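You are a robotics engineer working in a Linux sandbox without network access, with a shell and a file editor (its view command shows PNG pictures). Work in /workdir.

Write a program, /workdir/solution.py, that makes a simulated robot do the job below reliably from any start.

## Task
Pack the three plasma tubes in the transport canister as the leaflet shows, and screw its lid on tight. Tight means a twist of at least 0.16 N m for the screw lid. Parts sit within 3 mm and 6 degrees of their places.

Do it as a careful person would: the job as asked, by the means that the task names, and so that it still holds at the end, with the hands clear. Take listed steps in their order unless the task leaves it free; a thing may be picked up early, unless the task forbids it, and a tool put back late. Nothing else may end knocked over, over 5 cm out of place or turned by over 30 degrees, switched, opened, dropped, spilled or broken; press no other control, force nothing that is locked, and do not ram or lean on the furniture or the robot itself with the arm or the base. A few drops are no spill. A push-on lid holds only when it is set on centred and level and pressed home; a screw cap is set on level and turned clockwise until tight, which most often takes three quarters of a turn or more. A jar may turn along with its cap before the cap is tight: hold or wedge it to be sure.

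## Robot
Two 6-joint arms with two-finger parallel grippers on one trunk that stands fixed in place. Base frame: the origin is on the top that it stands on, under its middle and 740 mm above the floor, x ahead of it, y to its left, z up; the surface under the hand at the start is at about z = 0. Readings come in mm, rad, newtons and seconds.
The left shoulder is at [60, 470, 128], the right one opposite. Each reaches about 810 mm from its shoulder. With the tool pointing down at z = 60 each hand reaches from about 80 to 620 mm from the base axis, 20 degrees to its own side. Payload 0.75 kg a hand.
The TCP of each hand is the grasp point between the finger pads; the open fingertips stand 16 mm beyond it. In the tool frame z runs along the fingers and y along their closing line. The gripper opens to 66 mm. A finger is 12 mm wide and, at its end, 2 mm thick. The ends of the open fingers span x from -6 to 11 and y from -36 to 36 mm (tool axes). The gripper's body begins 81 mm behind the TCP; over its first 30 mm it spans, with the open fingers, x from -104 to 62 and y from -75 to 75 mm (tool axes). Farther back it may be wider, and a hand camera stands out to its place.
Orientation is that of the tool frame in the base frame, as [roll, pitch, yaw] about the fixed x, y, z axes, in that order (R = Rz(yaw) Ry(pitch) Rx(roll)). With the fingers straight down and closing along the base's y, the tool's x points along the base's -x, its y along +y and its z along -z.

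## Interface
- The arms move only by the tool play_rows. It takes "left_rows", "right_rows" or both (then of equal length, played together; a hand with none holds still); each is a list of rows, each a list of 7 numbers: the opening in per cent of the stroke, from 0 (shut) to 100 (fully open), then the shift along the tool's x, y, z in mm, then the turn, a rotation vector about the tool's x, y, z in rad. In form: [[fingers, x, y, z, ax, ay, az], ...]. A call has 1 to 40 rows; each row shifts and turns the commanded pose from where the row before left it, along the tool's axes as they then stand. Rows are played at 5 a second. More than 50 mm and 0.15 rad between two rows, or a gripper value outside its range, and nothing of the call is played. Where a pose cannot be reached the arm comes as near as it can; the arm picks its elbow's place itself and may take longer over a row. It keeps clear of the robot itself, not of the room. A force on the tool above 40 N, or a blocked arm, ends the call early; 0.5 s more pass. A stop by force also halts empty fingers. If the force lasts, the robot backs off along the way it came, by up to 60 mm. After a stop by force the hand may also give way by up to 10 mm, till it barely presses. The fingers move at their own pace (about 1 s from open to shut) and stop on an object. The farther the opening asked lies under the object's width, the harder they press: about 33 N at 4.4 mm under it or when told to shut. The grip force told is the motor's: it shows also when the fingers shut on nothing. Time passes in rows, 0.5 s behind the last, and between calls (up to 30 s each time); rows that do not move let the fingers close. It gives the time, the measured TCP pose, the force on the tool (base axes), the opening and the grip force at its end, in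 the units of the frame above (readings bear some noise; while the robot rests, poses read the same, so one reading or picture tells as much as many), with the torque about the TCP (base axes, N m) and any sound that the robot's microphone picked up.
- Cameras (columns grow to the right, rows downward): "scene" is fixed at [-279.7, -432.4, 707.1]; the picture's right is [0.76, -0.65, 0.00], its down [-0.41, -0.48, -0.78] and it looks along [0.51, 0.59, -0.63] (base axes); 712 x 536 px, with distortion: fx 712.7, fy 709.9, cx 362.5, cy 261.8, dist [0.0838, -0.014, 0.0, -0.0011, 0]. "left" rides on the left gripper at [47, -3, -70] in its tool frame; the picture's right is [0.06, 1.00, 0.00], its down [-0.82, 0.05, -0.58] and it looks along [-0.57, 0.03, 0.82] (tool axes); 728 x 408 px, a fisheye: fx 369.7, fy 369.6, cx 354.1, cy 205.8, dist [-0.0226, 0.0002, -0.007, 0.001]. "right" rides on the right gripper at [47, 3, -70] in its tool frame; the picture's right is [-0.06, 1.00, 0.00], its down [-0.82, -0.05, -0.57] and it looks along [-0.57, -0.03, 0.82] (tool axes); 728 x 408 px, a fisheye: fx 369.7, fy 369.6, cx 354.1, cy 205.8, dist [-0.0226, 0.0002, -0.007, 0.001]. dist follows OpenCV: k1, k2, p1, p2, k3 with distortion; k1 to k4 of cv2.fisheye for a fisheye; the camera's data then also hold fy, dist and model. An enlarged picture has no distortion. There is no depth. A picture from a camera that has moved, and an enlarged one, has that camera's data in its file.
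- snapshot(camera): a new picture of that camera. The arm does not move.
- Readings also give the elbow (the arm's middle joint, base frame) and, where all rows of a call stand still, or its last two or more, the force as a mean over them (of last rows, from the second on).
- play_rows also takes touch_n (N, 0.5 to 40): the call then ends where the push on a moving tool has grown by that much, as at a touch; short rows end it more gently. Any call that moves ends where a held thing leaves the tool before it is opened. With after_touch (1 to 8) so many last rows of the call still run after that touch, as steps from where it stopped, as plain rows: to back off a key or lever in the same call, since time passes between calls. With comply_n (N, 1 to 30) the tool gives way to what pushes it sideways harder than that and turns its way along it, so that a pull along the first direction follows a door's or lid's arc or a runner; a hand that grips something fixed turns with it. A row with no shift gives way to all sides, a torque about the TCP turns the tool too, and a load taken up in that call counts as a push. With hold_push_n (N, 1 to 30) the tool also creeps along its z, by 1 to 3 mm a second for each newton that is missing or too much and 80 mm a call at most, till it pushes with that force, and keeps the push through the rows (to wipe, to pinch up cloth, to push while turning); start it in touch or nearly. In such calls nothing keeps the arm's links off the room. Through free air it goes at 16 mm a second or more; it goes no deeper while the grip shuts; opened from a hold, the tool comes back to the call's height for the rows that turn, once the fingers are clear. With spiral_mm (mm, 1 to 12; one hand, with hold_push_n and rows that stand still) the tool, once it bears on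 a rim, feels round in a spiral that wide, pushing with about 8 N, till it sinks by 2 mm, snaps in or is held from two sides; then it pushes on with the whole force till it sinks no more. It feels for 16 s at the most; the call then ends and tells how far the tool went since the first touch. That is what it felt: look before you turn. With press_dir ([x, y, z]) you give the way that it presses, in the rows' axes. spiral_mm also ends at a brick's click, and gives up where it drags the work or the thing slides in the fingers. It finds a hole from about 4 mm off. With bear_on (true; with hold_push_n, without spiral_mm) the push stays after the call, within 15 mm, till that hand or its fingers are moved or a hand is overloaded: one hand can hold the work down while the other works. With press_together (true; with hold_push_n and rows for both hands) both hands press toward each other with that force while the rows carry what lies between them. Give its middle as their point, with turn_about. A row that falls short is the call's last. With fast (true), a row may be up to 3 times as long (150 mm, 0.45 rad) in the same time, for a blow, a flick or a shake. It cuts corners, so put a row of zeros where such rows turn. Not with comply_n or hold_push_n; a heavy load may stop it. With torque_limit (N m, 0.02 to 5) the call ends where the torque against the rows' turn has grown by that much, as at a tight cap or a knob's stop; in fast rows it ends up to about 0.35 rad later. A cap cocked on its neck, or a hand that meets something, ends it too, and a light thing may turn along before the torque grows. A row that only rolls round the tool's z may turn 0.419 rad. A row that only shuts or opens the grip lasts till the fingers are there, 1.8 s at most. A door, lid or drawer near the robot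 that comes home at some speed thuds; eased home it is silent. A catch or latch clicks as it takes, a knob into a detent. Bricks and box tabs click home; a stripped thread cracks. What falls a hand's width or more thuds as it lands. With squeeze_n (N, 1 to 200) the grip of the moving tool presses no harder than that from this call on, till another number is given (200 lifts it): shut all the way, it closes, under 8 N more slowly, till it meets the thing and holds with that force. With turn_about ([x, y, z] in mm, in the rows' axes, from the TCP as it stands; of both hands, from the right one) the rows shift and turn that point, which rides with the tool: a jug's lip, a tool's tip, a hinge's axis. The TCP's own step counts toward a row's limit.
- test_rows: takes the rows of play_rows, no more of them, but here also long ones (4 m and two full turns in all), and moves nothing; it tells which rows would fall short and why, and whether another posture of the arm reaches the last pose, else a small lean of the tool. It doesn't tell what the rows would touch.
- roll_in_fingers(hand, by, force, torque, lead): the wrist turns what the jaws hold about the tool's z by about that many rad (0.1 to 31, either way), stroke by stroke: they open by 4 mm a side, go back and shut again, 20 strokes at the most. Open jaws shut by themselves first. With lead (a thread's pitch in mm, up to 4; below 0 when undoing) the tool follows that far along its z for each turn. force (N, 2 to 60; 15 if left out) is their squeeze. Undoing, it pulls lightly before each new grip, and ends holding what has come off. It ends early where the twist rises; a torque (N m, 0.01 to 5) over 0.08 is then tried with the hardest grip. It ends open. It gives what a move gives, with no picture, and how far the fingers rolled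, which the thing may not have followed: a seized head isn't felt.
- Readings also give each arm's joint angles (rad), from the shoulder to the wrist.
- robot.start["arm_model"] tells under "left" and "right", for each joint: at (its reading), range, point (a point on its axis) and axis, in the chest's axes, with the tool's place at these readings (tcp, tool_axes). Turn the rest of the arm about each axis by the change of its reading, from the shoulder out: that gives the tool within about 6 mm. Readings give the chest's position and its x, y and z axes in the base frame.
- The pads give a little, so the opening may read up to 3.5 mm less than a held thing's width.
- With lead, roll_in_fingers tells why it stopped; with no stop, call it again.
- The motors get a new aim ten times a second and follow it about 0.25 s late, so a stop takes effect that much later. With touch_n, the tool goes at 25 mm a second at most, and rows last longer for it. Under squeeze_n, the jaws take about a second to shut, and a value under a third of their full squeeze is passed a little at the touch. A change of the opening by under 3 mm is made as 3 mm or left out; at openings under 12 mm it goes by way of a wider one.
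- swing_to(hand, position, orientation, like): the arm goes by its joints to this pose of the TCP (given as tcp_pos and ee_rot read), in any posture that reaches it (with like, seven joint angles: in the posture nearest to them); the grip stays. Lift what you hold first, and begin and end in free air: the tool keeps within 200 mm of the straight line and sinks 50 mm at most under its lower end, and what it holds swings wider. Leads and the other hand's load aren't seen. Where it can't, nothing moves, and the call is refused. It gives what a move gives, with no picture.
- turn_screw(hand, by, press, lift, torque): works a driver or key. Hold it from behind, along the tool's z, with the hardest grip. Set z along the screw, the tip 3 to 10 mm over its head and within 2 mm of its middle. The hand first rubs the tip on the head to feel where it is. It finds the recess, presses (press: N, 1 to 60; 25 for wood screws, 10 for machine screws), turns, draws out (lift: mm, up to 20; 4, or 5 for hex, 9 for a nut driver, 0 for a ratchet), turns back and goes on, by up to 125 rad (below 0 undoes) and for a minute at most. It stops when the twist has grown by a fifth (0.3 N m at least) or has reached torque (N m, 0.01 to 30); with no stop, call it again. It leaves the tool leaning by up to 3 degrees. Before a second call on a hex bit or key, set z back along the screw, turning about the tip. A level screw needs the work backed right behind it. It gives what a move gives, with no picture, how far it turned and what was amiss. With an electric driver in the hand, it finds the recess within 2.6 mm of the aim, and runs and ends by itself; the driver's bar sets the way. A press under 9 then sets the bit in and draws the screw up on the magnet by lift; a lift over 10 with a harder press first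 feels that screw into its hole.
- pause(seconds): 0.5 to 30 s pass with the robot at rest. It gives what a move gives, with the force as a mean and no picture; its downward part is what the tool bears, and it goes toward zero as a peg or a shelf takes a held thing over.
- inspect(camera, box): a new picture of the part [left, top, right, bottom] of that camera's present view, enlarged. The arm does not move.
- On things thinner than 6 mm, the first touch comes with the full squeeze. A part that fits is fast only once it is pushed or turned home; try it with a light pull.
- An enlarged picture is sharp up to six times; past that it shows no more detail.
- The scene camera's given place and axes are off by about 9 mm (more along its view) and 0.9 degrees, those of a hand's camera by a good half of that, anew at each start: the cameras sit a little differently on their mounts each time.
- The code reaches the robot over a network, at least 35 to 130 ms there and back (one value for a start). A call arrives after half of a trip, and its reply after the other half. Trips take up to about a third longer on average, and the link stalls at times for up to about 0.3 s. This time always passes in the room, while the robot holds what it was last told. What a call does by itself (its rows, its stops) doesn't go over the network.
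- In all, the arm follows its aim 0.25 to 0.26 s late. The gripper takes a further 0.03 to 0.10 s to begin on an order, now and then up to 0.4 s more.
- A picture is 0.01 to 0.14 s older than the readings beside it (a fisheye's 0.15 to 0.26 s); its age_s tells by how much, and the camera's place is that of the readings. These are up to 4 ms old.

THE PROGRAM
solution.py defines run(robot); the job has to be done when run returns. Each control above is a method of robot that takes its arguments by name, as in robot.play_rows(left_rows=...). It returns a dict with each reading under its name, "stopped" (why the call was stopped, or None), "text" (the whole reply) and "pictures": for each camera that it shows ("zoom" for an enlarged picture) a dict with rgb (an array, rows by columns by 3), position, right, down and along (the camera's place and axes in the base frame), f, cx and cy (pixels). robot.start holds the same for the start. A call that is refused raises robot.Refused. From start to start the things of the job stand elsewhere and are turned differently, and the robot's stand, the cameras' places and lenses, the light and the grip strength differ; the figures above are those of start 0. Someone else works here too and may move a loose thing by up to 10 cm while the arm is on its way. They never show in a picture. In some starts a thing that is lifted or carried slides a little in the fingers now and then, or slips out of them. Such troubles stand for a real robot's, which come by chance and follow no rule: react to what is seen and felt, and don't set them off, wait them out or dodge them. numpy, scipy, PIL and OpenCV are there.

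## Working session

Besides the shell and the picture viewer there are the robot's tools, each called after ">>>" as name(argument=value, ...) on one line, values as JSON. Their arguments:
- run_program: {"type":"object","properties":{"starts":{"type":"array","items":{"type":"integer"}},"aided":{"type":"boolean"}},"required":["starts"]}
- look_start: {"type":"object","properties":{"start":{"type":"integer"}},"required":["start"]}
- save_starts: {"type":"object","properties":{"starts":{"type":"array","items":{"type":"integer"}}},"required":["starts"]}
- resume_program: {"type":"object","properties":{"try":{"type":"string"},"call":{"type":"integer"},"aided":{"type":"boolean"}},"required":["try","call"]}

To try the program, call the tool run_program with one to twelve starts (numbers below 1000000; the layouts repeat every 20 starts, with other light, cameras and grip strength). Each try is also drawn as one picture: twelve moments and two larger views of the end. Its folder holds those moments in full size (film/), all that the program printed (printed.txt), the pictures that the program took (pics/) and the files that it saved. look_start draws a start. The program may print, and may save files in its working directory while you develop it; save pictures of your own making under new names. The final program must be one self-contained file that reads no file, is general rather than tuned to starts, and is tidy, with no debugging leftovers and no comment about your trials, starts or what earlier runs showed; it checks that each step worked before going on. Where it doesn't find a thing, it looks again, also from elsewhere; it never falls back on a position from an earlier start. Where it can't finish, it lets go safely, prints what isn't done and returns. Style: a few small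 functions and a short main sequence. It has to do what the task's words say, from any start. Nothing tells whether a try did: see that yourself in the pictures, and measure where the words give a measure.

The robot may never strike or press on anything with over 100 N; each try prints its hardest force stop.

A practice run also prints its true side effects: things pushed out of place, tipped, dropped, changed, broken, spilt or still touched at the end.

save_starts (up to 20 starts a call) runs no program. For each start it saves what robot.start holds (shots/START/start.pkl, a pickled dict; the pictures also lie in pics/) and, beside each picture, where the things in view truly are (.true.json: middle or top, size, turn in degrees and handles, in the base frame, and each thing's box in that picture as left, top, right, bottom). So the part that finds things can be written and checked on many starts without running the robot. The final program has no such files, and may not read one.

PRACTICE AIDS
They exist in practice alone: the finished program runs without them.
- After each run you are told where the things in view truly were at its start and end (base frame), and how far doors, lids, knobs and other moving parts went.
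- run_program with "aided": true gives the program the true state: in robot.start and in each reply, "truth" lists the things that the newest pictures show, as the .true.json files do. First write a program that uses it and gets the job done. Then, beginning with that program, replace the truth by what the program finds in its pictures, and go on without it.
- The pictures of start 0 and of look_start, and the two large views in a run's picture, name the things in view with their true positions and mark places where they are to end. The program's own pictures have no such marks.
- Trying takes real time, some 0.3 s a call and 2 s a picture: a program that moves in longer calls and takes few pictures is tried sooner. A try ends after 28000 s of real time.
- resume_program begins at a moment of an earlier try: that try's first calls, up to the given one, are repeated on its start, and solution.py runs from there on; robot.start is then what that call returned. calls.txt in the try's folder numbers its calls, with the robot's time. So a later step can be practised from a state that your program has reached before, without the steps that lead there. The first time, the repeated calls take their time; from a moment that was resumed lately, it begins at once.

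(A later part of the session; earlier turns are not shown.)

```bash
cd /workdir/dev; cat p1_geometry.py p2_edges.py p3_parts.py
```

```text
"""Pack pad, foam insert and three plasma tubes in the canister and screw its lid on.

Lengths are in mm, angles in rad. A pose is a 4 x 4 matrix in the base frame. Every part is
a cylinder whose outline is fitted to the edges in the pictures of the hand cameras.
"""
import itertools
from collections import namedtuple
from contextlib import suppress
from functools import partial

import cv2
import numpy as np
from numpy.linalg import inv, norm
from scipy.optimize import least_squares
from scipy.spatial.transform import Rotation

X, Y, Z = np.eye(3)
DEG = np.pi / 180


class Failed(Exception):
    """A step could not be done."""


class Missing(Failed):
    """A thing has been lost, or is not found."""


# ---------------------------------------------------------------- geometry

def unit(v):
    return v / np.maximum(norm(v, axis=-1, keepdims=True), 1e-12)


def angle(a, b):
    return np.arccos(np.clip(unit(a) @ unit(b), -1, 1))


def turn(vector):
    """Rotation matrix of a rotation vector."""
    return cv2.Rodrigues(np.array(vector, float))[0]


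def turn_of(matrix):
    return Rotation.from_matrix(matrix).as_rotvec()


def turn_onto(a, b):
    """The smallest rotation that takes direction a to direction b."""
    return turn(unit(np.cross(a, b + 1e-7 * np.array([1, 2, 3]))) * angle(a, b))


def pose(place=(0, 0, 0), axes=np.eye(3)):
    matrix = np.eye(4)
    matrix[:3, :3], matrix[:3, 3] = axes, place
    return matrix


def apply(frame, points):
    return np.asarray(points, float) @ frame[:3, :3].T + frame[:3, 3]


def shifted(frame, shift):
    return pose(frame[:3, 3] + shift, frame[:3, :3])


def spin(yaw):
    return pose(axes=turn(Z * yaw))


def downward(yaw, pitch=0.0):
    """Axes of a tool that points down; pitch swings its fingers toward its camera's side."""
    return turn(Z * yaw) @ np.diag([-1.0, 1, -1]) @ turn(Y * pitch)


def nudged(frame, x):
    """A pose shifted by x[:3] and turned by x[3:] degrees, in its own axes."""
    return frame @ pose(x[:3], turn(x[3:] * DEG))


def around(angles):
    """Directions in the x-y plane."""
    return np.stack([np.cos(angles), np.sin(angles), np.zeros_like(angles)], -1)


def grid(reach, step, heights=(0,)):
    """Shifts on a square grid, at some heights."""
    along = np.arange(-reach, reach + 0.1, step)
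    return np.stack(np.meshgrid(along, along, heights), -1).reshape(-1, 3)


def realigned(old, new):
    """A round part's new pose, with its old turn about its own axis."""
    return pose(new[:3, 3], turn_onto(old[:3, 2], new[:3, 2]) @ old[:3, :3])


# ---------------------------------------------------------------- arm model

SIDES = {"left": -1, "right": 1}
UPPER_ARM, FOREARM, HAND, ELBOW_BEND = 305.9, 300.0, 199.75, 0.196
JOINT_LOW = np.array([-3.0, -1.7, 0.52, -2.9, -1.7, -2.95])
JOINT_HIGH = np.array([3.0, 1.15, 2.95, 2.9, 2.1, 2.95])
STIFFNESS = np.array([43, 265, 227, 10, 37, 10.0])        # of the joints, in N m to a rad
FRICTION = 1e-3 * np.array([[-2, -37, -14.5, -3.7, -2.5, -3], [2.8, -2.5, -1.2, 3, 5.6, 3.6]])
STROKE = 66.0
TIP = 16.0                                 # the fingertips' place along the tool's z
PAD_X = 3.5                                # the middle of the finger pads along the tool's x
FLANGE = np.array([[0, 0, 1.0], [0, 1, 0], [-1, 0, 0]])


def shoulder(side):
    return np.array([60, -470 * side, 128.0])


def tool_pose(side, q):
    """Forward kinematics of the six joints."""
    waist = turn(Z * side * q[0])
    fore = waist @ turn(Y * (q[1] + q[2] - np.pi / 2))
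    axes = fore @ turn(X * side * q[3]) @ turn(Y * q[4]) @ turn(X * side * q[5]) @ FLANGE
    upper = waist @ turn(Y * (q[1] + ELBOW_BEND))
    return pose(shoulder(side) + UPPER_ARM * upper[:, 2] + FOREARM * fore[:, 0] + HAND * axes[:, 2], axes)


def joints_for(side, frame, bend=1):
    """Inverse kinematics, with the elbow up and the wrist bent down (1) or up (-1)."""
    wrist = frame[:3, 3] - HAND * frame[:3, 2] - shoulder(side)
    wrist *= min(1, 600 / norm(wrist))
    heading, out, span = np.arctan2(wrist[1], wrist[0]), np.hypot(*wrist[:2]), norm(wrist)
    cosine = (UPPER_ARM ** 2 + span ** 2 - FOREARM ** 2) / (2 * UPPER_ARM * span)
    lean = np.arctan2(out, wrist[2]) - np.arccos(np.clip(cosine, -1, 1))
    dip = np.arctan2(UPPER_ARM * np.cos(lean) - wrist[2], out - UPPER_ARM * np.sin(lean))
    m = (turn(Z * heading) @ turn(Y * dip)).T @ frame[:3, :3] @ FLANGE.T
    return np.array([side * heading, lean - ELBOW_BEND, dip + np.pi / 2 - lean + ELBOW_BEND,
                     side * np.arctan2(bend * m[1, 0], -bend * m[2, 0]), bend * np.arccos(np.clip(m[0, 0], -1, 1)),
                     side * np.arctan2(bend * m[0, 1], bend * m[0, 2])])


def friction(q):
    """By how much a joint's command has to lead it to turn it back (first row) or on (second row)."""
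    out = UPPER_ARM * np.sin(q[1] + ELBOW_BEND) + FOREARM * np.sin(q[1] + q[2])
    return FRICTION - np.outer([8.8e-5, 2.4e-5], np.eye(6)[1]) * (out - 400)     # the shoulder's grows with its load


def slack(q):
    """How far the joints are from their limits, from a straight wrist, and the hand from the forearm."""
    return min(*(q - JOINT_LOW), *(JOINT_HIGH - q), abs(q[4]) - 0.3, max(1.85 - q[4], 2.3 - abs(q[5])))


def camera_mount(side):
    """The hand camera's given pose in the tool frame."""
    along = unit(np.array([-0.574, -0.034 * side, 0.818]))
    down = unit(np.cross(along, [-0.0596 * side, 0.9982, 0]))
    return pose([47.2, 2.9 * side, -69.7 + 0.25 * side], np.c_[np.cross(down, along), down, along])


# ---------------------------------------------------------------- edge fitting

BRIGHT = np.array([1, 1, 1]) / 3          # tints: weights on the logarithms of red, green, blue
DARK = -BRIGHT
YELLOW = np.array([-1.2, 2.2, -1.0])
ORANGE = np.array([1.0, -0.6, -0.4])
PURPLE = np.array([0.6, -1.2, 0.6])
TAN = np.array([1.0, 0, -1.0])
ANY = np.zeros(3)                         # an edge between any two colours

Edges = namedtuple("Edges", "points normals tints")
Fit = namedtuple("Fit", "pose share visible")


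class View:
    """An undistorted picture, the camera's pose, and the pixels that the hand hides."""

    def __init__(self, picture, camera):
        self.rgb = cv2.GaussianBlur(picture["rgb"].astype(np.float32), (0, 0), 1.0)
        self.f, self.middle = picture["f"], np.array([picture["cx"], picture["cy"]])
        self.eye, self.axes = camera[:3, 3], camera[:3, :3]
        self.size = np.array(self.rgb.shape[1::-1])
        self.hidden = np.zeros(self.rgb.shape[:2], np.uint8)

    def project(self, points):
        p = (points - self.eye) @ self.axes
        return p[..., :2] / np.maximum(p[..., 2:], 1.0) * self.f + self.middle

    def ray(self, pixel):
        pixel = (np.asarray(pixel, float) - self.middle) / self.f
        return unit(np.concatenate([pixel, np.ones_like(pixel[..., :1])], -1) @ self.axes.T)

    def scale(self, point):
        """Pixels to the mm near a point."""
        return self.f / max((point - self.eye) @ self.axes[:, 2], 20.0)

    def hide(self, points, grow=4):
        ahead = points[(points - self.eye) @ self.axes[:, 2] > 10]
        if len(ahead):
            hull = cv2.convexHull(np.clip(self.project(ahead), -2e4, 2e4).astype(np.int32))
            cv2.fillConvexPoly(self.hidden, hull, 1)
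            cv2.polylines(self.hidden, [hull], True, 1, 2 * grow)

    def shows(self, pixels):
        inside = np.all((pixels > 2) & (pixels < self.size - 3), -1)
        u, v = np.moveaxis(np.clip(pixels, 0, self.size - 1).astype(int), -1, 0)
        return inside & (self.hidden[v, u] == 0)

    def colours(self, pixels):
        """Colours at an n x m array of pixels."""
        return cv2.remap(self.rgb, pixels.astype(np.float32), None, cv2.INTER_LINEAR,
                         borderMode=cv2.BORDER_REPLICATE)

    def tint_at(self, points, tint):
        """A tint's strength at an n x m array of points; not a number where they are hidden."""
        pixels = self.project(points)
        return np.where(self.shows(pixels), shades(self.colours(pixels)) @ tint, np.nan)


def shades(rgb):
    return np.log(rgb + 12)


def edges(eye, points, tangents, inward, tint):
    """Edge points with the outward normals of their planes of sight; the tint lies inward."""
    normals = unit(np.cross(points - eye, tangents))
    normals *= -np.sign(np.sum(normals * inward, -1, keepdims=True))
    return Edges(points, normals, np.tile(tint, (len(points), 1)))


def joined(*lists):
    return Edges(*map(np.vstack, zip(*lists)))


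def only(model, keep):
    return Edges(*(values[keep] for values in model))


def line(eye, a, b, inward, tint, count):
    return edges(eye, np.linspace(a, b, count), b - a, inward, tint)


def circle(eye, centre, radius, tint, count):
    out = around(np.arange(count) * 2 * np.pi / count)
    return edges(eye, centre + radius * out, np.cross(Z, out), -out, tint)


def near_side(eye, model):
    """Which points on a cylinder round the z axis have their wall turned toward the eye."""
    return np.sum((eye - model.points)[:, :2] * model.points[:, :2], 1) > 0


def surface(profile, count=72):
    """Points on the solid of revolution of a list of (radius, height)."""
    out = around(np.arange(count) * 2 * np.pi / count)
    return np.vstack([radius * out + height * Z for radius, height in profile])


def outline(eye, profile, tint, count):
    """Evenly spaced points on the silhouette of a convex solid of revolution."""
    points = surface(profile)
    middle = points.mean(0)
    seen = (points - eye) @ turn_onto(Z, middle - eye)
    flat = seen[:, :2] / np.maximum(seen[:, 2:], 1.0)
    hull = cv2.convexHull(flat.astype(np.float32), returnPoints=False)[:, 0]
    hull = np.r_[hull, hull[0]]
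    along = np.r_[0, np.cumsum(norm(np.diff(flat[hull], axis=0), axis=1))] + 1e-9 * np.arange(len(hull))
    index = np.interp((np.arange(count) + 0.5) / count * along[-1], along, np.arange(len(hull)))
    first, second = points[hull[index.astype(int)]], points[hull[index.astype(int) + 1]]
    samples = first + index[:, None] % 1 * (second - first)
    return edges(eye, samples, second - first, middle - samples, tint)


def falls(model, change):
    """How much each edge point's tint falls off, given changes of colour with the points last but one."""
    return np.where(model.tints.any(1), np.sum(change * model.tints, -1), np.abs(change).mean(-1))


def search(view, model, reach):
    """For each edge point, how far along its normal its tint falls off most, in pixels."""
    pixels, across = view.project(model.points), unit((model.normals @ view.axes)[:, :2])
    steps = np.arange(-np.ceil(reach) - 4, np.ceil(reach) + 4.1, 0.5)
    track = pixels[:, None] + across[:, None] * steps[:, None]
    rgb = view.colours(track)
    change, steps = shades(rgb[:, :-8]) - shades(rgb[:, 8:]), steps[4:-4]
    fall = falls(model, change.swapaxes(0, 1)).T * view.shows(track[:, 4:-4])
    best = np.argmax(fall * np.exp(-0.5 * (steps / reach) ** 2), 1)
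    slope = norm(rgb[:, 2:-6] - rgb[:, 6:-2], axis=-1)
    weight = slope ** 4 * (np.abs(steps - steps[best, None]) <= 2) + 1e-9
    clear = fall[np.arange(len(best)), best] > 0.05
    return weight @ steps / weight.sum(1), across, clear & view.shows(pixels)


def fit(view, model, guess, shift, tilt, twist=10.0):
    """Adjust a pose, known to so many mm and degrees, till the edges model(eye) lie on the picture's.

    Gives it with the share of the visible edge points that match and the share that is visible.
    """
    spread, x = np.array([shift, shift, shift, tilt, tilt, twist], float), np.zeros(6)
    scale = view.scale(guess[:3, 3])
    reach, close = np.clip(shift * scale, 3, 40), max(1.5, 0.4 * scale)
    for width in np.r_[np.geomspace(reach, close + 1, int(2 + 2 * np.log2(reach))), close + 1]:
        frame = nudged(guess, x)
        local = model(apply(inv(frame), view.eye))
        placed = Edges(apply(frame, local.points), local.normals @ frame[:3, :3].T, local.tints)
        miss, across, good = search(view, placed, width)
        pixels, step = view.project(placed.points), np.zeros(6)
        slopes = np.array([np.sum((view.project(apply(nudged(guess, x + dx), local.points)) - pixels) * across, 1)
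                           for dx in 0.01 * np.eye(6)]).T / 0.01
        for tolerance in (width, width / 2, width / 3, width / 3):
            weight = good / (1 + ((miss - slopes @ step) / tolerance) ** 2) ** 2 / (1 + width / 3) ** 2
            step = np.linalg.solve(slopes.T * weight @ slopes + np.diag(spread ** -2),
                                   slopes.T @ (weight * miss) - x / spread ** 2)
        x = x + step
    matched, visible = good / (1 + ((miss - slopes @ step) / close) ** 4), view.shows(pixels)
    return Fit(nudged(guess, x), matched.sum() / max(visible.sum(), 1), visible.mean())


def best_shift(view, model, guess, shifts, width=1.5):
    """The guess, shifted to where the model's tints fall off most within so many mm, and how much."""
    local = model(apply(inv(guess), view.eye))
    across = unit((local.normals @ guess[:3, :3].T @ view.axes)[:, :2]) * width * view.scale(guess[:3, 3])
    pixels = view.project(apply(guess, local.points) + shifts[:, None])
    change = shades(view.colours(pixels - across)) - shades(view.colours(pixels + across))
    scores = np.mean(np.tanh(3 * falls(local, change)) * view.shows(pixels), 1)
    return shifted(guess, shifts[np.argmax(scores)]), scores.max()


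def likeliest(scored, count):
    """The best few of some poses with scores."""
    return [guess for guess, _ in sorted(scored, key=lambda pair: -pair[1])[:count]]


# ---------------------------------------------------------------- the parts

class Part(namedtuple("Part", "name radius half profile tint details depth squeeze")):
    """A round part. Its origin is its middle, and its z axis points to the end that belongs on top.

    The profile is that of its tinted piece. It is gripped depth mm below its top with squeeze newtons.
    """

    def edges(self, eye):
        return joined(outline(eye, self.profile, self.tint, 90), *self.details(eye))

    def hull(self, frame):
        return apply(frame, surface([(self.radius, -self.half), (self.radius, self.half)], 24))

    def foot(self, frame):
        """The height of its lowest point."""
        return self.hull(frame)[:, 2].min()

    @property
    def size(self):
        return np.hypot(self.radius, self.half)

    @property
    def opening(self):
        return min(2 * self.radius + 14, STROKE)

    @property
    def patch(self):
        """The middle of its tinted piece, along its axis."""
        return (self.profile[0][1] + self.profile[-1][1]) / 2


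def rounded(radius, top, bevel):
    return [(radius - bevel * (1 - np.cos(a)), top - bevel * (1 - np.sin(a))) for a in np.linspace(0, np.pi / 2, 4)]


def canister_details(eye):
    return [circle(eye, 30 * Z, 23.5, DARK, 70)]


def pad_details(eye):
    shoulder_line = circle(eye, 6.5 * np.sign(eye[2]) * Z, 22.45, ANY, 50)
    return [only(shoulder_line, near_side(eye, shoulder_line))]


def foam_holes(eye):
    return [circle(eye, (hole - 0.5 * Z) * [1, 1, np.sign(eye[2])], 6.75, DARK, 16) for hole in HOLES]


def foam_details(eye):
    return foam_holes(eye) if abs(eye[2]) - 25 > 0.4 * norm(eye) else []


def tube_details(eye, low):
    body = outline(eye, [(6.5, 23)] + [(r, -z) for r, z in rounded(6.5, 40.5, 6.5)], ANY, 90)
    body.tints[body.points[:, 2] < -18] = TAN
    return [only(body, (body.points[:, 2] > low) & (body.points[:, 2] < 14))]


def sheet_edges(eye):
    sides = zip(SHEET, np.roll(SHEET, 1, 0))
    return joined(*(line(eye, a, b, SHEET.mean(0) - (a + b) / 2, BRIGHT, 30) for a, b in sides))


SHEET = np.array([[0, -210, 2], [0, 210, 2], [151, 210, 263], [151, -210, 263.0]])     # the leaflet, leaning back
HOLES = 12 * around(np.arange(3) * 2 * np.pi / 3) + 25 * Z
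CAP = [(7, 23.5), (7.8, 24.5)] + rounded(7.8, 40.5, 2)
CANISTER = Part("canister", 26.5, 31, [(26.5, -31), (26.5, 31)], ANY, canister_details, 20, 20)
PAD = Part("pad", 22.5, 8, [(21, -8), (22.45, -6.5), (22.45, 6.5), (21, 8)], YELLOW, pad_details, 9.5, 5)
FOAM = Part("foam insert", 22.5, 25, [(22.45, -25), (22.45, 25)], DARK, foam_details, 12, 8)
TUBE = Part("tube", 8, 40.5, CAP, 0.6 * PURPLE + 0.35 * DARK, partial(tube_details, low=-41), 14, 12)
RACKED_TUBE = TUBE._replace(details=partial(tube_details, low=-10))
LID = Part("lid", 30, 29.5, [(29.7, -29.5), (30, -29)] + rounded(30, 29.5, 3.5), ORANGE, lambda eye: [], 24, 200)
REVERSIBLE = PAD, FOAM                     # either end may be on top

# Heights of the middles of the packed parts, and of the lid when set on and when screwed down.
PAD_HOME, FOAM_HOME, TUBE_HOME, LID_SET_ON, LID_HOME = 12.0, 45.0, 60.5, 86.0, 79.7
THREAD = 0.52                              # mm of travel to a rad
```

```bash
cd /workdir/dev; cat p4_find.py p5_arm.py
```

```text
# ---------------------------------------------------------------- finding parts in a picture

def leaning(tilt, count):
    """Axes that lean by so many degrees, all round."""
    return list(around(np.arange(count) * 2 * np.pi / count) * np.sin(tilt * DEG) + Z * np.cos(tilt * DEG))


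# A way for a part to lie about: its possible axes, the height of its tinted piece, and how that looks from
# above: at a height (level), a tint is stronger on one circle (inner) than on another (outer).
# A part that is perched lies on the canister.
Lie = namedtuple("Lie", "part axes height level tint inner outer perched", defaults=[False])
STANDING = [Z] + leaning(11, 6) + leaning(22, 10)
LOOSE_CANISTER = Lie(CANISTER, [Z], 31, 62, BRIGHT, 25, 20.5)
LOOSE_PAD = Lie(PAD, STANDING + leaning(33, 12), 17, 20, YELLOW, 12, 33)
LOOSE_FOAM = Lie(FOAM, STANDING + leaning(90, 30)[:15], 27, 30, DARK, 15, 40)
LOOSE_LID = Lie(LID, STANDING + leaning(90, 30)[:15], 35, 35, ORANGE, 18, 52)
STANDING_TUBE = Lie(RACKED_TUBE, [Z], 80, 80, PURPLE, 3, 17)
FALLEN_TUBE = Lie(TUBE, leaning(90, 48), 12, 12, PURPLE, 3, 17)
PAD_ON_RIM = LOOSE_PAD._replace(height=66, level=70, perched=True)
FOAM_ON_RIM = LOOSE_FOAM._replace(axes=STANDING, height=80, level=84, perched=True)
TUBE_ON_FOAM = STANDING_TUBE._replace(height=142, level=142, perched=True)
LID_ON_TUBES = LOOSE_LID._replace(axes=STANDING, height=115, level=115, perched=True)
LID_ON_CANISTER = LOOSE_LID._replace(axes=[Z], height=83, level=83, perched=True)
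RING = around(np.arange(8) * np.pi / 4)
TABLE = np.moveaxis(np.mgrid[-70:410:2.0, -480:480:2.0, 0:1][..., 0], 0, -1)


def spots(view, lie):
    """Places where the picture looks as if a part lay there, the likeliest first."""
    score, places = 0, TABLE + lie.level * Z
    for out in around(np.arange(16) * np.pi / 8):
        inner, outer = (view.tint_at(places + radius * out, lie.tint) for radius in (lie.inner, lie.outer))
        score += np.nan_to_num(np.tanh(2 * (inner - outer))) / 16
    score = cv2.GaussianBlur(score, (0, 0), abs(lie.outer - lie.inner) / 10)
    peaks = (score > 0.25) & (score == cv2.dilate(score, np.ones((21, 21))))
    return (TABLE + lie.height * Z)[peaks][np.argsort(-score[peaks])]


def boards(view):
    """Where the table is covered by the tan boards. What lies in a shadow is bluer as well as darker."""
    tan = view.tint_at(TABLE + 10 * Z, TAN + 0.3 * DARK)
    covered = np.nan_to_num(tan - np.nanmedian(tan[20:150, 80:400])) > 0.09
    covered = cv2.morphologyEx(covered.astype(np.uint8), cv2.MORPH_OPEN, np.ones((7, 7), np.uint8))
    return cv2.dilate(covered, np.ones((5, 5), np.uint8)) > 0


def find_sheet(view):
    """Fit the leaflet, which stands behind the work and faces the robot."""
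    shifts = np.mgrid[-120:121:8, -280:281:8, 0:1].reshape(3, -1).T
    guesses = [best_shift(view, sheet_edges, shifted(spin(yaw * DEG), 320 * X), shifts, 6) for yaw in range(-40, 41, 4)]
    fits = [fit(view, sheet_edges, guess, 8, 1, 3) for guess in likeliest(guesses, 8)]
    return max(fits, key=lambda found: found.share + 0.5 * found.visible)


def purple_caps(view, foam):
    """How purple the picture is over each hole of the foam, where a packed tube has its cap."""
    caps = HOLES[:, None] + 6 * RING + (TUBE_HOME + TUBE.half - FOAM_HOME - FOAM.half) * Z
    return np.nan_to_num(view.tint_at(apply(foam, caps), PURPLE)).mean(1)


def spun(view, foam, filled=0):
    """The foam's pose, turned till its free holes lie on dark spots and the filled ones under purple ones."""
    holes = (HOLES[:, None] + 4.5 * RING) * [1, 1, np.sign(apply(inv(foam), view.eye)[2])]

    def score(frame):
        dark = np.nan_to_num(view.tint_at(apply(frame, holes), DARK) + 5).mean(1)
        return dark[filled:].sum() / max(3 - filled, 1) + purple_caps(view, frame)[:filled].sum()
    return max((foam @ spin(a * DEG) for a in (range(-180, 180, 2) if filled else range(-60, 60, 2))), key=score)


def packed_edges(eye, filled):
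    """The edges of the foam's free holes, and of the caps over its filled ones."""
    middles = HOLES[:filled] + (TUBE_HOME - FOAM_HOME - FOAM.half) * Z
    caps = [outline(eye - middle, CAP, TUBE.tint, 30) for middle in middles]
    caps = [cap._replace(points=cap.points + middle) for cap, middle in zip(caps, middles)]
    return joined(*caps, *foam_holes(eye)[filled:])


def flipped(frame):
    return frame @ pose(axes=turn(X * np.pi))


def refine(view, part, guess, shift=3, tilt=5):
    """Fit a part's outline and then its details."""
    if part is FOAM:
        bare = partial(outline, profile=part.profile, tint=part.tint, count=90)
        guess, shift, tilt = spun(view, fit(view, bare, guess, shift, tilt).pose), 2, 3
    return fit(view, part.edges, guess, shift, tilt)


def scan(view, lie, spot, reach):
    """The likeliest pose of a part that lies within reach of a spot."""
    part = lie.part
    model = partial(outline, profile=part.profile, tint=part.tint, count=60) if part in (FOAM, LID) else part.edges
    guesses = [best_shift(view, model, pose(spot - axis * part.patch, turn_onto(Z, axis)), grid(reach, 2))
               for axis in lie.axes]
    fits = [refine(view, part, guess, 4, 8) for guess in likeliest(guesses, 5)]
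    return max(fits, key=lambda found: found.share).pose


def pad_tilt(view, found):
    """The pad's outline fits more than one tilt; the edge of its face tells them apart."""
    def with_face(eye):
        return joined(PAD.edges(eye), circle(eye, PAD.half * np.sign(eye[2]) * Z, 21.1, ANY, 70))
    place = found.pose[:3, 3]
    axes = [found.pose[:3, 2]] + [turn_onto(Z, view.eye - place) @ axis for axis in leaning(12, 8) + leaning(26, 8)]
    fits = [fit(view, PAD.edges, pose(place, turn_onto(Z, axis)), 2, 6) for axis in axes]
    return max(fits, key=lambda rough: fit(view, with_face, rough.pose, 0.3, 3).share)


def mouth_sign(view, lid):
    """If the lid's mouth faces the eye in this pose: how much that is borne out by its being darker than its rim."""
    eye = apply(inv(lid), view.eye) + LID.half * Z
    rings = np.multiply.outer([28.4, 24.8], around(np.arange(48) * np.pi / 24)) - LID.half * Z
    rim, within = view.tint_at(apply(lid, rings), BRIGHT)
    steps = (rim - within)[np.isfinite(rim - within)]
    return np.median(steps) - 0.3 if eye[2] < -0.22 * norm(eye) and len(steps) > 20 else 0


def right_way_up(view, part, found):
    """Tell the lid's open end from its top, and the pad's tilt from others with the same outline."""
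    if part is LID:
        return max(found, refine(view, part, flipped(found.pose)),
                   key=lambda lid: lid.share + mouth_sign(view, lid.pose) + 0.06 * (lid is found))
    return pad_tilt(view, found) if part is PAD else found


# ---------------------------------------------------------------- arms

def finger_corners(gap, side):
    """The tip's near, far and outer corner and a point on the inner and the outer edge."""
    corners = np.array([[9, -0.1, TIP], [-0.9, -0.1, TIP], [9.1, 1.45, TIP], [-10.3, 2.5, -10], [14, 13.8, -10]])
    return (corners + Y * gap / 2) * [1, side, 1]


def finger_edges(eye, gap):
    lists = []
    for side in (1, -1):
        near, far, outer, inner_edge, outer_edge = finger_corners(gap, side)
        lists += [line(eye, 0.85 * near + 0.15 * far, 0.9 * far + 0.1 * near, side * Y, DARK, 10),
                  line(eye, 0.95 * far + 0.05 * inner_edge, inner_edge, side * Y, DARK, 12),
                  line(eye, 0.95 * outer + 0.05 * outer_edge, outer_edge, -side * Y - X, DARK, 12)]
    return joined(*lists)


def finger_hull(gap, side):
    near, far, outer, inner_edge, outer_edge = finger_corners(gap, side)
    return np.array([near, far, outer, far + 2.6 * (inner_edge - far), outer + 2.4 * (outer_edge - outer)])


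def loft(*sections):
    """Points that fill a body given by its sections: z, the least and most x, the least and most y."""
    slices = [row for a, b in zip(sections, sections[1:]) for row in np.linspace(a, b, abs(a[0] - b[0]) // 8 + 2)]
    return np.array([[x, y, z] for z, x0, x1, y0, y1 in slices
                     for x in np.linspace(x0, x1, int(x1 - x0) // 10 + 2)
                     for y in np.linspace(y0, y1, int(y1 - y0) // 12 + 2)])


FINGER = loft((16, -1, 9, 0, 3), (-10, -10, 14, 2, 14), (-50, -28, 28, 0, 26), (-81, -28, 28, 0, 26))
BODY = np.vstack([loft((-81, -30, 30, -75, 75), (-100, -30, 30, -75, 75)),
                  loft((-95, -102, -30, -21, 21), (-116, -111, -30, -21, 21), (-134, -73, -70, -21, 21)),
                  loft((-66, 40, 56, -18, 18), (-82, 30, 68, -18, 18), (-100, 30, 60, -18, 18)),
                  surface([(34, -z) for z in range(110, 201, 15)], 12)])


def hand_points(gap):
    finger = FINGER + Y * gap / 2
    return np.vstack([finger, finger * [1, -1, 1], BODY])


def holding(part, pitch=0.0):
    """A part's pose in the tool frame: gripped from its top, or across its middle (a tube: its cap) at a pitch."""
    axes = downward(0, pitch).T
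    if pitch == 0:
        return pose([PAD_X, 0, TIP - part.depth + part.half], axes)
    return pose(np.array([PAD_X, 0, TIP - min(0.5 * part.radius, 0.3 * part.half)]) - axes[:, 2] * part.patch, axes)


def squashed_foam(eye, closing, gap):
    """The outline of the foam when the fingers press it flat along their closing line."""
    scale = np.eye(3) + (gap / (2 * FOAM.radius) - 1) * np.outer(closing, closing)
    model = outline(inv(scale) @ eye, FOAM.profile, FOAM.tint, 120)
    return Edges(model.points @ scale, unit(model.normals @ inv(scale)), model.tints)


def find_in_fingers(view, part, tool, held, gap):
    """Fit a part that may have slid in the fingers or swung about their closing line."""
    model = partial(squashed_foam, closing=held[1, :3], gap=gap) if part is FOAM else part.edges
    pads, guesses = pose([PAD_X, 0, TIP - 6]), [tool @ held]
    swung = [tool @ nudged(pads, np.r_[0, 0, 0, 0, swing, 0]) @ inv(pads) @ held for swing in range(-36, 37, 3)]
    for reach in 5, 12:
        shifts = np.mgrid[-reach:reach:0.5, 0:1, -reach:2 * reach].reshape(3, -1).T @ tool[:3, :3].T
        guesses += likeliest([best_shift(view, model, guess, shifts, 0.8) for guess in swung], 4)
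    fits = [fit(view, model, guess, 1.5, 3, 1) for guess in guesses]
    return max(fits, key=lambda found: found.share - norm((found.pose - tool @ held)[:3, 3]) / 200)


class Arm:
    """One arm with its load, and what has been learnt about its joint offsets, friction and camera."""

    def __init__(self, robot, name):
        self.robot, self.name, self.side = robot, name, SIDES[name]
        self.offsets, self.calibrated = np.zeros(6), False
        self.mount = camera_mount(self.side)
        self.drag = np.zeros((2, 6))       # what the joints' friction has beyond its usual values
        self.opening = STROKE
        self.load = self.held = None
        self.attempts = 0                  # to bring the load in with the present grip
        self.note(robot.start)
        self.aim, self.adrift = self.q.copy(), True      # the commanded joints, and whether they are a guess

    def note(self, reply):
        axes = Rotation.from_euler("xyz", reply[self.name + "_ee_rot"]).as_matrix()
        self.bend = 1 if reply[self.name + "_joint angles"][5] > 0 else -1
        self.q = joints_for(self.side, pose(reply[self.name + "_tcp_pos"], axes), self.bend)
        self.gap = reply[self.name + "_finger_gap"]
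        self.torque = reply[self.name + "_wrist_torque"][2]

    def call(self, control, **arguments):
        """Use a control of the robot and note its readings. Fails if it is cut short or the load is lost."""
        try:
            reply = control(**arguments)
        except self.robot.Refused as refusal:
            raise Failed(f"the {self.name} arm refused: {refusal}") from None
        self.note(reply)
        stopped = reply["stopped"] or "out of reach" in reply["text"]
        if stopped:
            self.aim, self.adrift = self.q.copy(), True
            self.note(self.robot.pause(seconds=2))
        if self.load and self.gap < self.load.part.radius:
            lost, self.load = self.load, None
            raise Missing(f"the {lost.part.name} has left the fingers")
        if stopped:
            raise Failed(f"the {self.name} arm was stopped")

    def pose(self, q=None):
        return tool_pose(self.side, (self.q if q is None else q) + self.offsets)

    def joints(self, frame, bend=None):
        return joints_for(self.side, frame, bend or self.bend) - self.offsets

    def heading(self, place):
        """The direction from the shoulder to a place."""
        return np.arctan2(*(place - shoulder(self.side))[1::-1])

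    def load_pose(self):
        return self.pose() @ self.held

    # ---- moving

    def play(self, rows, **options):
        """Play rows, then rest."""
        rows = [[100 * self.opening / STROKE, *map(float, row)] for row in [*rows, *np.zeros((4, 6))]]
        for first in range(0, len(rows), 40):
            self.call(self.robot.play_rows, **{self.name + "_rows": rows[first:first + 40]}, **options)

    def rows_to(self, aim):
        """Rows that take the commanded joints to these values."""
        for count in itertools.count(2):
            frames = [tool_pose(self.side, q) for q in np.linspace(self.aim, aim, count)]
            steps = [inv(a) @ b for a, b in zip(frames, frames[1:])]
            rows = [np.r_[step[:3, 3], turn_of(step[:3, :3])] for step in steps]
            if all(norm(row[:3]) < 45 and norm(row[3:]) < 0.135 for row in rows):
                self.aim = aim
                return rows

    def drive(self, path, free=True):
        """Go through joint values, leading each joint's command by what its friction takes."""
        rows, last, way = [], self.q.copy(), np.zeros(6)
        for q in np.clip(path, JOINT_LOW, JOINT_HIGH):
            moving, (back, on) = np.abs(q - last) > 0.001, friction(q) + self.drag
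            way, last = np.where(moving, q - last, way), np.where(moving, q, last)
            rows += self.rows_to(np.where(moving, q + np.where(way > 0, on, back), self.aim))
        self.play(rows)
        if free and not self.adrift:
            self.drag += 0.15 * np.clip(last - self.q, -0.01, 0.01) * [way < 0, way > 0]

    def swing(self, q):
        """Command joint values outright."""
        frame, self.adrift = tool_pose(self.side, q), False
        self.call(self.robot.swing_to, hand=self.name, position=frame[:3, 3].tolist(), like=np.insert(q, 2, 0).tolist(),
                  orientation=Rotation.from_matrix(frame[:3, :3]).as_euler("xyz").tolist())
        self.aim = q

    def sweep(self, goal):
        """Go straight to joint values. Rows cannot lead through a straight wrist, so that bit is swung."""
        start = self.q.copy()
        if start[4] * goal[4] < 0:
            near, far = (start + (goal - start) * np.clip((bent - start[4]) / (goal[4] - start[4]), 0, 1)
                         for bent in (0.3 * self.bend, -0.3 * self.bend))
            self.sweep(near)
            self.swing(far)
            start = far
        self.drive(np.linspace(start, goal, int(np.abs((goal - start) * [2, 2, 2, 1, 1, 1]).max() / 0.12) + 2)[1:])
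        if self.adrift:
            self.swing(self.aim)

    def move(self, goal, step=25.0, free=True):
        """Go to a pose in a straight line. It is not free if the hand may touch something."""
        start = self.pose()
        swing, shift = turn_of(start[:3, :3].T @ goal[:3, :3]), goal[:3, 3] - start[:3, 3]
        count = int(max(norm(shift) / step, norm(swing) / 0.1)) + 1
        self.drive([self.joints(pose(start[:3, 3] + t * shift, start[:3, :3] @ turn(t * swing)))
                    for t in np.arange(1, count + 1) / count], free)

    def settle(self, goal):
        """Move to a pose and correct what the soft joints leave."""
        for tolerance in 0.7, 0.7, 0.8, 0.8, 1, 1, 1.5, 3:
            self.move(goal)
            if norm((self.pose() - goal)[:3, 3] * [1, 1, 0.5]) < tolerance:
                return
        raise Failed(f"the {self.name} hand does not get to its place")

    def descend(self, goal):
        """Go down to a pose in short stages; gives False as soon as something holds the hand up."""
        drop = max((self.pose() - goal)[2, 3], 1)
        for above in np.linspace(drop, 0, int(drop / 9) + 2)[1:]:
            self.move(shifted(goal, above * Z), 4, free=False)
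            if (self.pose() - goal)[2, 3] > above + max(4, drop / 5):
                return False
        return True

    def press(self, frames, force):
        """Go through poses while pushing down: the soft joints are aimed beyond them by what gives the force."""
        levers = np.array([(self.pose(self.q + dq) - self.pose())[2, 3] for dq in 1e-5 * np.eye(6)]) / 1e-2
        extra, (back, on) = -force * levers / STIFFNESS, friction(self.q) + self.drag
        lead = (back + on) / 2
        if force:
            lead[1:3] = np.where(extra > 0, on, back)[1:3]
        self.adrift = True
        self.play([row for frame in frames for row in self.rows_to(self.joints(frame) + lead + extra)])

    def relax(self):
        self.press([self.pose()], 0)

    def roll_to(self, joint):
        """Roll the wrist alone."""
        self.play(self.rows_to(np.r_[self.aim[:5], joint]))

    def grip(self, squeeze):
        self.opening = 0.0
        self.play([], squeeze_n=squeeze)

    def open(self, opening=STROKE):
        self.load, self.opening = None, opening
        if abs(self.gap - opening) > 2:
            self.play([])

    # ---- looking

    def picture(self, centre, radius):
        """An enlarged picture of a ball given in the tool frame."""
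        lens = self.robot.start["pictures"][self.name]
        p = apply(inv(self.mount), centre)
        u, v = np.array([lens["cx"], lens["cy"]]) + lens["f"] * angle(p, Z) * unit(p[:2])
        half = max(lens["f"] * np.arctan(radius / norm(p)), 55)
        height, width = lens["rgb"].shape[:2]
        u, v = np.clip(u, 0, width), np.clip(v, 0, height)
        tall = max(min(0.6 * half, v, height - v), 16)
        box = [max(u - half, 0), max(v - tall, 0), min(u + half, width), min(v + tall, height)]
        return self.robot.inspect(camera=self.name, box=[int(b) for b in box])["pictures"]["zoom"]

    def look(self, centre, radius):
        """A view of a ball given in the base frame."""
        picture = self.picture(apply(inv(self.pose()), centre), radius)
        view = View(picture, self.pose() @ self.mount)
        for side in (1, -1):
            view.hide(apply(self.pose(), finger_hull(self.gap, side)))
        return view

    def find_mount(self):
        """Find where the camera sits from where it sees the open fingers."""
        given = camera_mount(self.side)
        view = View(self.picture(np.array([0, 0, 12.0]), 52), given)
        model = partial(finger_edges, gap=self.gap)
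        shifts = np.mgrid[-11:11.1, -11:11.1, -18:18.1:2].reshape(3, -1).T @ view.axes.T
        found = fit(view, model, best_shift(view, model, pose(), shifts, 0.8)[0], 2, 0.1, 0.3)
        if found.share < 0.7:
            raise Failed(f"the {self.name} camera does not see its fingers")
        self.mount = inv(found.pose) @ given

    def calibrate(self, sightings):
        """Find the joint offsets that make sightings (joints, canister in the tool frame) agree; gives its pose."""
        def unknowns(x):
            return x[:6] * DEG, nudged(pose(Z * TIP), np.r_[0, 0, 0, x[9:]]) @ pose(-Z * TIP)

        def misfit(x):
            offsets, twist = unknowns(x)
            seen = np.array([tool_pose(self.side, q + offsets) @ twist @ held for q, held in sightings])
            return np.r_[x[:6] / [1, 0.7, 0.7, 3, 2.5, 1.5], (x[8] - CANISTER.half) / 1.5, x[9:] / 0.4,
                         (seen[:, :3, 3] - x[6:9]).ravel() / 0.4, seen[:, :2, 2].ravel() / (0.2 * DEG)]
        best = least_squares(misfit, np.zeros(12))
        if np.abs(best.fun[10:]).max() > 6:
            raise Failed("the views of the canister do not agree")
        self.offsets, twist = unknowns(best.x)
        return pose(best.x[6:9]), twist
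```

```bash
cd /workdir/dev; cat p6_bench.py
```

```text
# ---------------------------------------------------------------- the bench: what lies where, and room to move

Solid = namedtuple("Solid", "pose radius half")
Plan = namedtuple("Plan", "cost frames bend")
YAWS = np.arange(24) * np.pi / 12
SAFE_HEIGHT = 118.0                        # over everything on the table but the lid on the canister
BOARD_HEIGHT = 14.0
VANTAGES = [(80, 230, 0, -0.2), (110, 90, 0, -0.1), (190, 300, np.pi / 2, -0.3), (200, 150, 0, 0.15)]
REACH = 525.0                              # from a shoulder, for a tool that points down over the canister


def post(low, high, radius):
    low, high = np.array(low, float), np.array(high, float)
    return Solid(pose((low + high) / 2, turn_onto(Z, high - low)), radius, norm(high - low) / 2)


STAND = [post([0, 0, 0], [0, 0, 80], 46), post([-15, 0, 80], [-130, 0, 440], 32)]
STAND += [post([60, y, 0], [60, y, top], radius) for y in (470, -470) for radius, top in ((105, 22), (66, 175))]


def gap_to(solid, points):
    local = apply(inv(solid.pose), points)
    return np.maximum(norm(local[..., :2], axis=-1) - solid.radius, np.abs(local[..., 2]) - solid.half)


def corners(solid):
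    return apply(solid.pose, surface([(solid.radius, z) for z in np.linspace(-solid.half, solid.half, 9)], 24))


def gap_to_robot(points):
    """How far points are from the room that the arms leave round their feet and the stand."""
    feet = [norm(points - [60, y, 30], axis=1).min() - 120 for y in (470, -470)]
    return min(*feet, *(gap_to(solid, points).min() - 10 for solid in STAND[:2]))


def in_reach(places, margin=0.0):
    """Whether both hands can work over the canister at these places, clear of the stand and the leaflet."""
    far = np.max([norm((places - shoulder(side))[..., :2], axis=-1) for side in (1, -1)], 0)
    return (far < REACH - margin) & (places[..., 0] > 100 + margin) & (places[..., 0] < 220 - margin)


class Thing:
    """A part of the job: the ways in which it may lie about, and its pose while that is known."""

    def __init__(self, side, *lies):
        self.side, self.lies, self.lie, self.pose = side, lies, lies[0], None

    @property
    def part(self):
        return self.lie.part

    @property
    def place(self):
        if self.pose is None:
            raise Missing(f"the place of the {self.part.name} is not known")
        return self.pose[:3, 3]

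    def note(self, frame):
        """Note a pose that was seen. What can only stand upright is taken to do so; a fallen tube lies on the table."""
        patch = self.part.patch * Z
        frame = flipped(frame) if self.part in REVERSIBLE and frame[2, 2] < -0.3 else frame
        self.pose = pose(apply(frame, patch) - patch) if len(self.lie.axes) == 1 else frame
        if self.lie is FALLEN_TUBE:
            self.pose = shifted(frame, max(TUBE.radius - apply(frame, patch)[2], 0) * Z)


class Bench:
    """The arms and the things on the table."""

    def __init__(self, robot):
        self.left, self.right = Arm(robot, "left"), Arm(robot, "right")
        self.canister, self.lid = Thing(1, LOOSE_CANISTER), Thing(1, LOOSE_LID, LID_ON_CANISTER, LID_ON_TUBES)
        self.pad, self.foam = Thing(-1, LOOSE_PAD, PAD_ON_RIM), Thing(-1, LOOSE_FOAM, FOAM_ON_RIM)
        self.tubes = [Thing(-1, STANDING_TUBE, FALLEN_TUBE, TUBE_ON_FOAM) for _ in range(3)]
        self.things = [self.canister, *self.tubes, self.pad, self.foam, self.lid]
        self.rack, self.covered = [], np.zeros(TABLE.shape[:2], bool)
        self.leaflet = pose(360 * X)               # beyond the work, till it has been seen
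        self.packed, self.holes = [], pose()
        self.visited, self.shunned = pose(), []    # the last pose gone to, and those after which a step failed

    def arms(self, side):
        """Both arms, the one on that side first."""
        return [self.left, self.right][::-1 if side > 0 else 1]

    def free_arms(self, side):
        return [arm for arm in self.arms(side) if arm.calibrated and not arm.load]

    def holder(self, thing):
        """The arm that holds a thing, if one does."""
        return next((arm for arm in self.arms(1) if arm.load is thing), None)

    def filled(self):
        """How many of the foam's holes hold a tube."""
        return sum(tube in self.packed for tube in self.tubes)

    def contents(self, canister):
        """What stands out of the canister when it has that pose."""
        if self.foam not in self.packed or canister is None:
            return []
        rim = canister[:3, 3] + CANISTER.half * Z
        return [post(rim, rim + 8 * Z, 22.5)] + [post(rim, rim + 39 * Z, 20)] * (self.filled() > 0)

    def solids(self, but=None, rack=True):
        """What is in the way, apart from a thing that is being dealt with."""
        things = [Solid(thing.pose, thing.part.radius, thing.part.half) for thing in self.things
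                  if thing.pose is not None and thing is not but]
        return things + self.contents(self.canister.pose) * (but is not self.canister) + self.rack * rack + STAND

    # ---- room

    def floor(self, points):
        """The height of the table or a board under points."""
        i, j = np.moveaxis(np.clip((points - TABLE[0, 0])[..., :2] / 2, 0, np.array(TABLE.shape[:2]) - 1), -1, 0)
        return BOARD_HEIGHT * self.covered[i.astype(int), j.astype(int)]

    def gap_to_leaflet(self, points):
        """How far each point is from the wedge that the leaflet and its prop fill, with a margin."""
        x, y, z = np.moveaxis(apply(inv(self.leaflet), points), -1, 0)
        depth, half_width, height = SHEET[2]
        before = (depth * z - height * x) / np.hypot(depth, height)
        return np.max([before, np.abs(y) - half_width, z - height], 0) - 10

    def rate(self, arm, frames, bend, opening, but):
        """The cost of working in these poses: it grows near joint limits, other things and earlier failures."""
        joints = np.array([arm.joints(frame, bend) for frame in frames])
        ease = min(map(slack, joints))
        if ease < 0 or np.abs(joints - joints[0]).max() > 1.5:
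            return np.inf
        points = np.vstack([apply(frame, hand_points(opening)) for frame in frames])
        room = min((gap_to(solid, points).min() for solid in self.solids(but)
                    if gap_to(solid, frames[0][:3, 3]) < 220), default=np.inf)
        leaflet = self.gap_to_leaflet(points).min()
        room = min(room, gap_to_robot(points), leaflet)
        if min(room, points[:, 2].min()) < -1:
            return np.inf
        return (4 * np.exp(-room / 5) + min(np.exp(-(points[:, 2] - self.floor(points)).min() / 3), 4)
                + np.exp(-leaflet / 20) + np.exp(-ease / 0.15)
                + 0.1 * np.abs(joints[0] - arm.q)[3:].sum() + (bend < 0)
                + sum(np.exp(-norm((frames[0] - old) * [1, 1, 1, 0.015]) / 0.6) for old in self.shunned))

    def choose(self, arm, options, opening, but=None):
        """The cheapest of some options, each a list of poses that belong together."""
        return min((Plan(self.rate(arm, frames, bend, opening, but), frames, bend)
                    for frames in options for bend in (1, -1)), key=lambda plan: plan.cost)

    def free_place(self, thing, near, allowed):
        """The nearest of the allowed places where a thing can stand on the bare table."""
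        room = 2 * np.minimum(cv2.distanceTransform((~self.covered).astype(np.uint8), cv2.DIST_L2, 5), 100)
        for gap in [gap_to(solid, TABLE + 20 * Z) for solid in self.solids(thing)] + [self.gap_to_leaflet(TABLE)]:
            room = np.minimum(room, gap - 25)
        cost = norm((TABLE - near)[..., :2], axis=-1) + 10 * np.maximum(thing.part.size + 4 - room, 0)
        return TABLE[allowed][np.argmin(cost[allowed])]

    # ---- travelling

    def travel(self, arm, goal, bend=1):
        """Go to a pose by a way on which the hand and its load pass over everything and round the stand."""
        points = np.vstack([hand_points(arm.gap)[::3]] + ([arm.load.part.hull(arm.held)] if arm.load else []))
        safe = max([SAFE_HEIGHT] + [solid.pose[2, 3] + solid.half + 10 for solid in self.solids()[:-len(STAND)]])
        routes = []
        for height, detour in itertools.product(range(130, 330, 10), (0, 0.15, 0.3)):
            ends = [shifted(frame, Z * max(height - frame[2, 3], 0)) for frame in (arm.pose(), goal)]
            first, last = arm.joints(ends[0]), arm.joints(ends[1], bend)
            path = np.linspace(first, last, 20) - detour * np.eye(6)[0]
            swept = np.vstack([apply(arm.pose(q), points) for q in path])
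            room = min(swept[:, 2].min() - safe, self.gap_to_leaflet(swept).min() - 10, gap_to_robot(swept) - 5)
            stations = [path[0], path[-1], last] if detour else [last]
            routes.append((min(room, 0) - height / 50 - 10 * detour, ends[0], stations))
        _, above, stations = max(routes, key=lambda route: route[0])
        if norm(above - arm.pose()) > 1:
            arm.move(above)
        for joints in stations:
            arm.sweep(joints)
        if norm((goal - arm.pose())[:3, 3]) > 5:
            arm.move(goal)

    def park(self, arm):
        goal = pose([190, -380 * arm.side, 240], downward(0))
        if norm(goal - arm.pose()) > 30:
            self.travel(arm, goal)

    def go(self, arm, goal, bend=1):
        """Travel, with the other arm out of the way."""
        self.visited = goal
        self.park(self.arms(-arm.side)[0])
        self.travel(arm, goal, bend)

    def go_best(self, arm, options, opening, purpose, but=None):
        """Go to the first pose of the best option, and give all its poses."""
        plan = self.choose(arm, options, opening, but)
        if plan.cost == np.inf:
            raise Failed(f"the {arm.name} hand has no room to {purpose}")
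        self.go(arm, plan.frames[0], plan.bend)
        return plan.frames

    # ---- looking

    def look(self, arm, centre, radius, but=None):
        """A view of a ball, without what the load and nearer things hide of it."""
        view = arm.look(centre, radius)
        for solid in self.solids(but):
            if norm((solid.pose[:3, 3] - view.eye)[:2]) < norm((centre - view.eye)[:2]) and gap_to(solid, centre) > 15:
                view.hide(corners(solid))
        if arm.load:
            view.hide(arm.load.part.hull(arm.load_pose()))
        return view

    def locate(self, view, thing, part, guess, reach):
        """Fit a thing's edges within reach of a guess, but for those that its contents hide."""
        fits, hidden = [], view.hidden
        for height in range(-12, 13, 4):
            view.hidden = hidden.copy()
            start, _ = best_shift(view, part.edges, guess, grid(reach, 1.5, (height,)))
            for solid in self.contents(start) if thing is self.canister else []:
                view.hide(corners(solid))
            fits.append(refine(view, part, start))
        found = max(fits, key=lambda found: found.share - abs((found.pose - guess)[2, 3]) / 200)
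        return right_way_up(view, part, found)

    def track(self, arm, thing, reach=20):
        """Look at a thing that is about where it was, and note its pose. Fails if it is not there."""
        view = self.look(arm, thing.place, thing.part.size + reach, thing)
        found = self.locate(view, thing, thing.part, thing.pose, reach)
        if found.share < 0.6 or found.visible < 0.35:
            thing.pose = None
            raise Failed(f"the {thing.part.name} is not where it was")
        thing.note(found.pose)
        return found.pose

    def examine(self, arm, thing, lie, spot, yaws, reach=24):
        """Take a closer look at a spot, and note the thing's pose if it lies there."""
        options = [[viewpoint(spot, yaw, pitch)] for yaw in yaws for pitch in (0, -0.3)]
        plan = self.choose(arm, options, STROKE)
        if plan.cost < np.inf:
            self.go(arm, plan.frames[0], plan.bend)
            view = self.look(arm, spot, lie.part.size + reach, thing)
            found = self.locate(view, thing, lie.part, scan(view, lie, spot, reach), 12)
            patch = apply(found.pose, lie.part.patch * Z)
            alone = lie.perched or all(gap_to(solid, patch) > 0 for solid in self.solids(rack=False))
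            if alone and found.share > 0.75 and found.visible > 0.45 and abs(patch[2] - lie.height) < 0.7 * reach:
                thing.lie = lie
                thing.note(found.pose)

    def overview(self, arm, vantage):
        x, y, yaw, pitch = vantage
        self.go(arm, pose([x, -y * arm.side, 250], downward(yaw * arm.side, pitch)))
        arm.open()
        return arm.look(np.array([150, -0.8 * y * arm.side, 0]), 330)

    def hide_known(self, view):
        for solid in self.solids(rack=False):
            view.hide(corners(solid), 2)

    def likely_spots(self, view, lie):
        if lie.perched and self.canister.pose is not None:
            return [self.canister.place * [1, 1, 0] + lie.height * Z]
        self.hide_known(view)
        return [spot for spot in spots(view, lie) if self.gap_to_leaflet(spot) > 0]

    def look_round(self, arm, number, things, reach):
        """Look from a vantage point, and examine the spots at which the things seem to lie."""
        view = self.overview(arm, VANTAGES[number])
        yaws = arm.side * (-0.6, 0.6, -1.8, 1.8)[number] + np.array([-0.6, 0, 0.6])
        for thing, lie in [(thing, lie) for thing in things for lie in thing.lies]:
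            for spot in self.likely_spots(view, lie)[:2 + number] if thing.pose is None else []:
                if thing.pose is None:
                    self.examine(arm, thing, lie, spot, arm.heading(spot) + yaws, reach)

    def find(self, things, arms=None, reach=24):
        """Search the table with an empty hand, from one vantage point after the other."""
        def missing():
            return [thing for thing in things if thing.pose is None and not self.holder(thing)]
        for number, arm in itertools.product(range(len(VANTAGES)), arms or self.free_arms(things[0].side)):
            if missing():
                self.look_round(arm, number, missing(), reach)
        if missing():
            raise Missing("not found: " + ", ".join(thing.part.name for thing in missing()))


def viewpoint(place, yaw, pitch, height=150):
    """A pose of the tool from which its camera sees a place well."""
    axes = downward(yaw, pitch)
    start = place + 30 * axes[:, 0]
    return pose(start + axes[:, 2] * (max(height, place[2] + 75) - start[2]) / axes[2, 2], axes)
```

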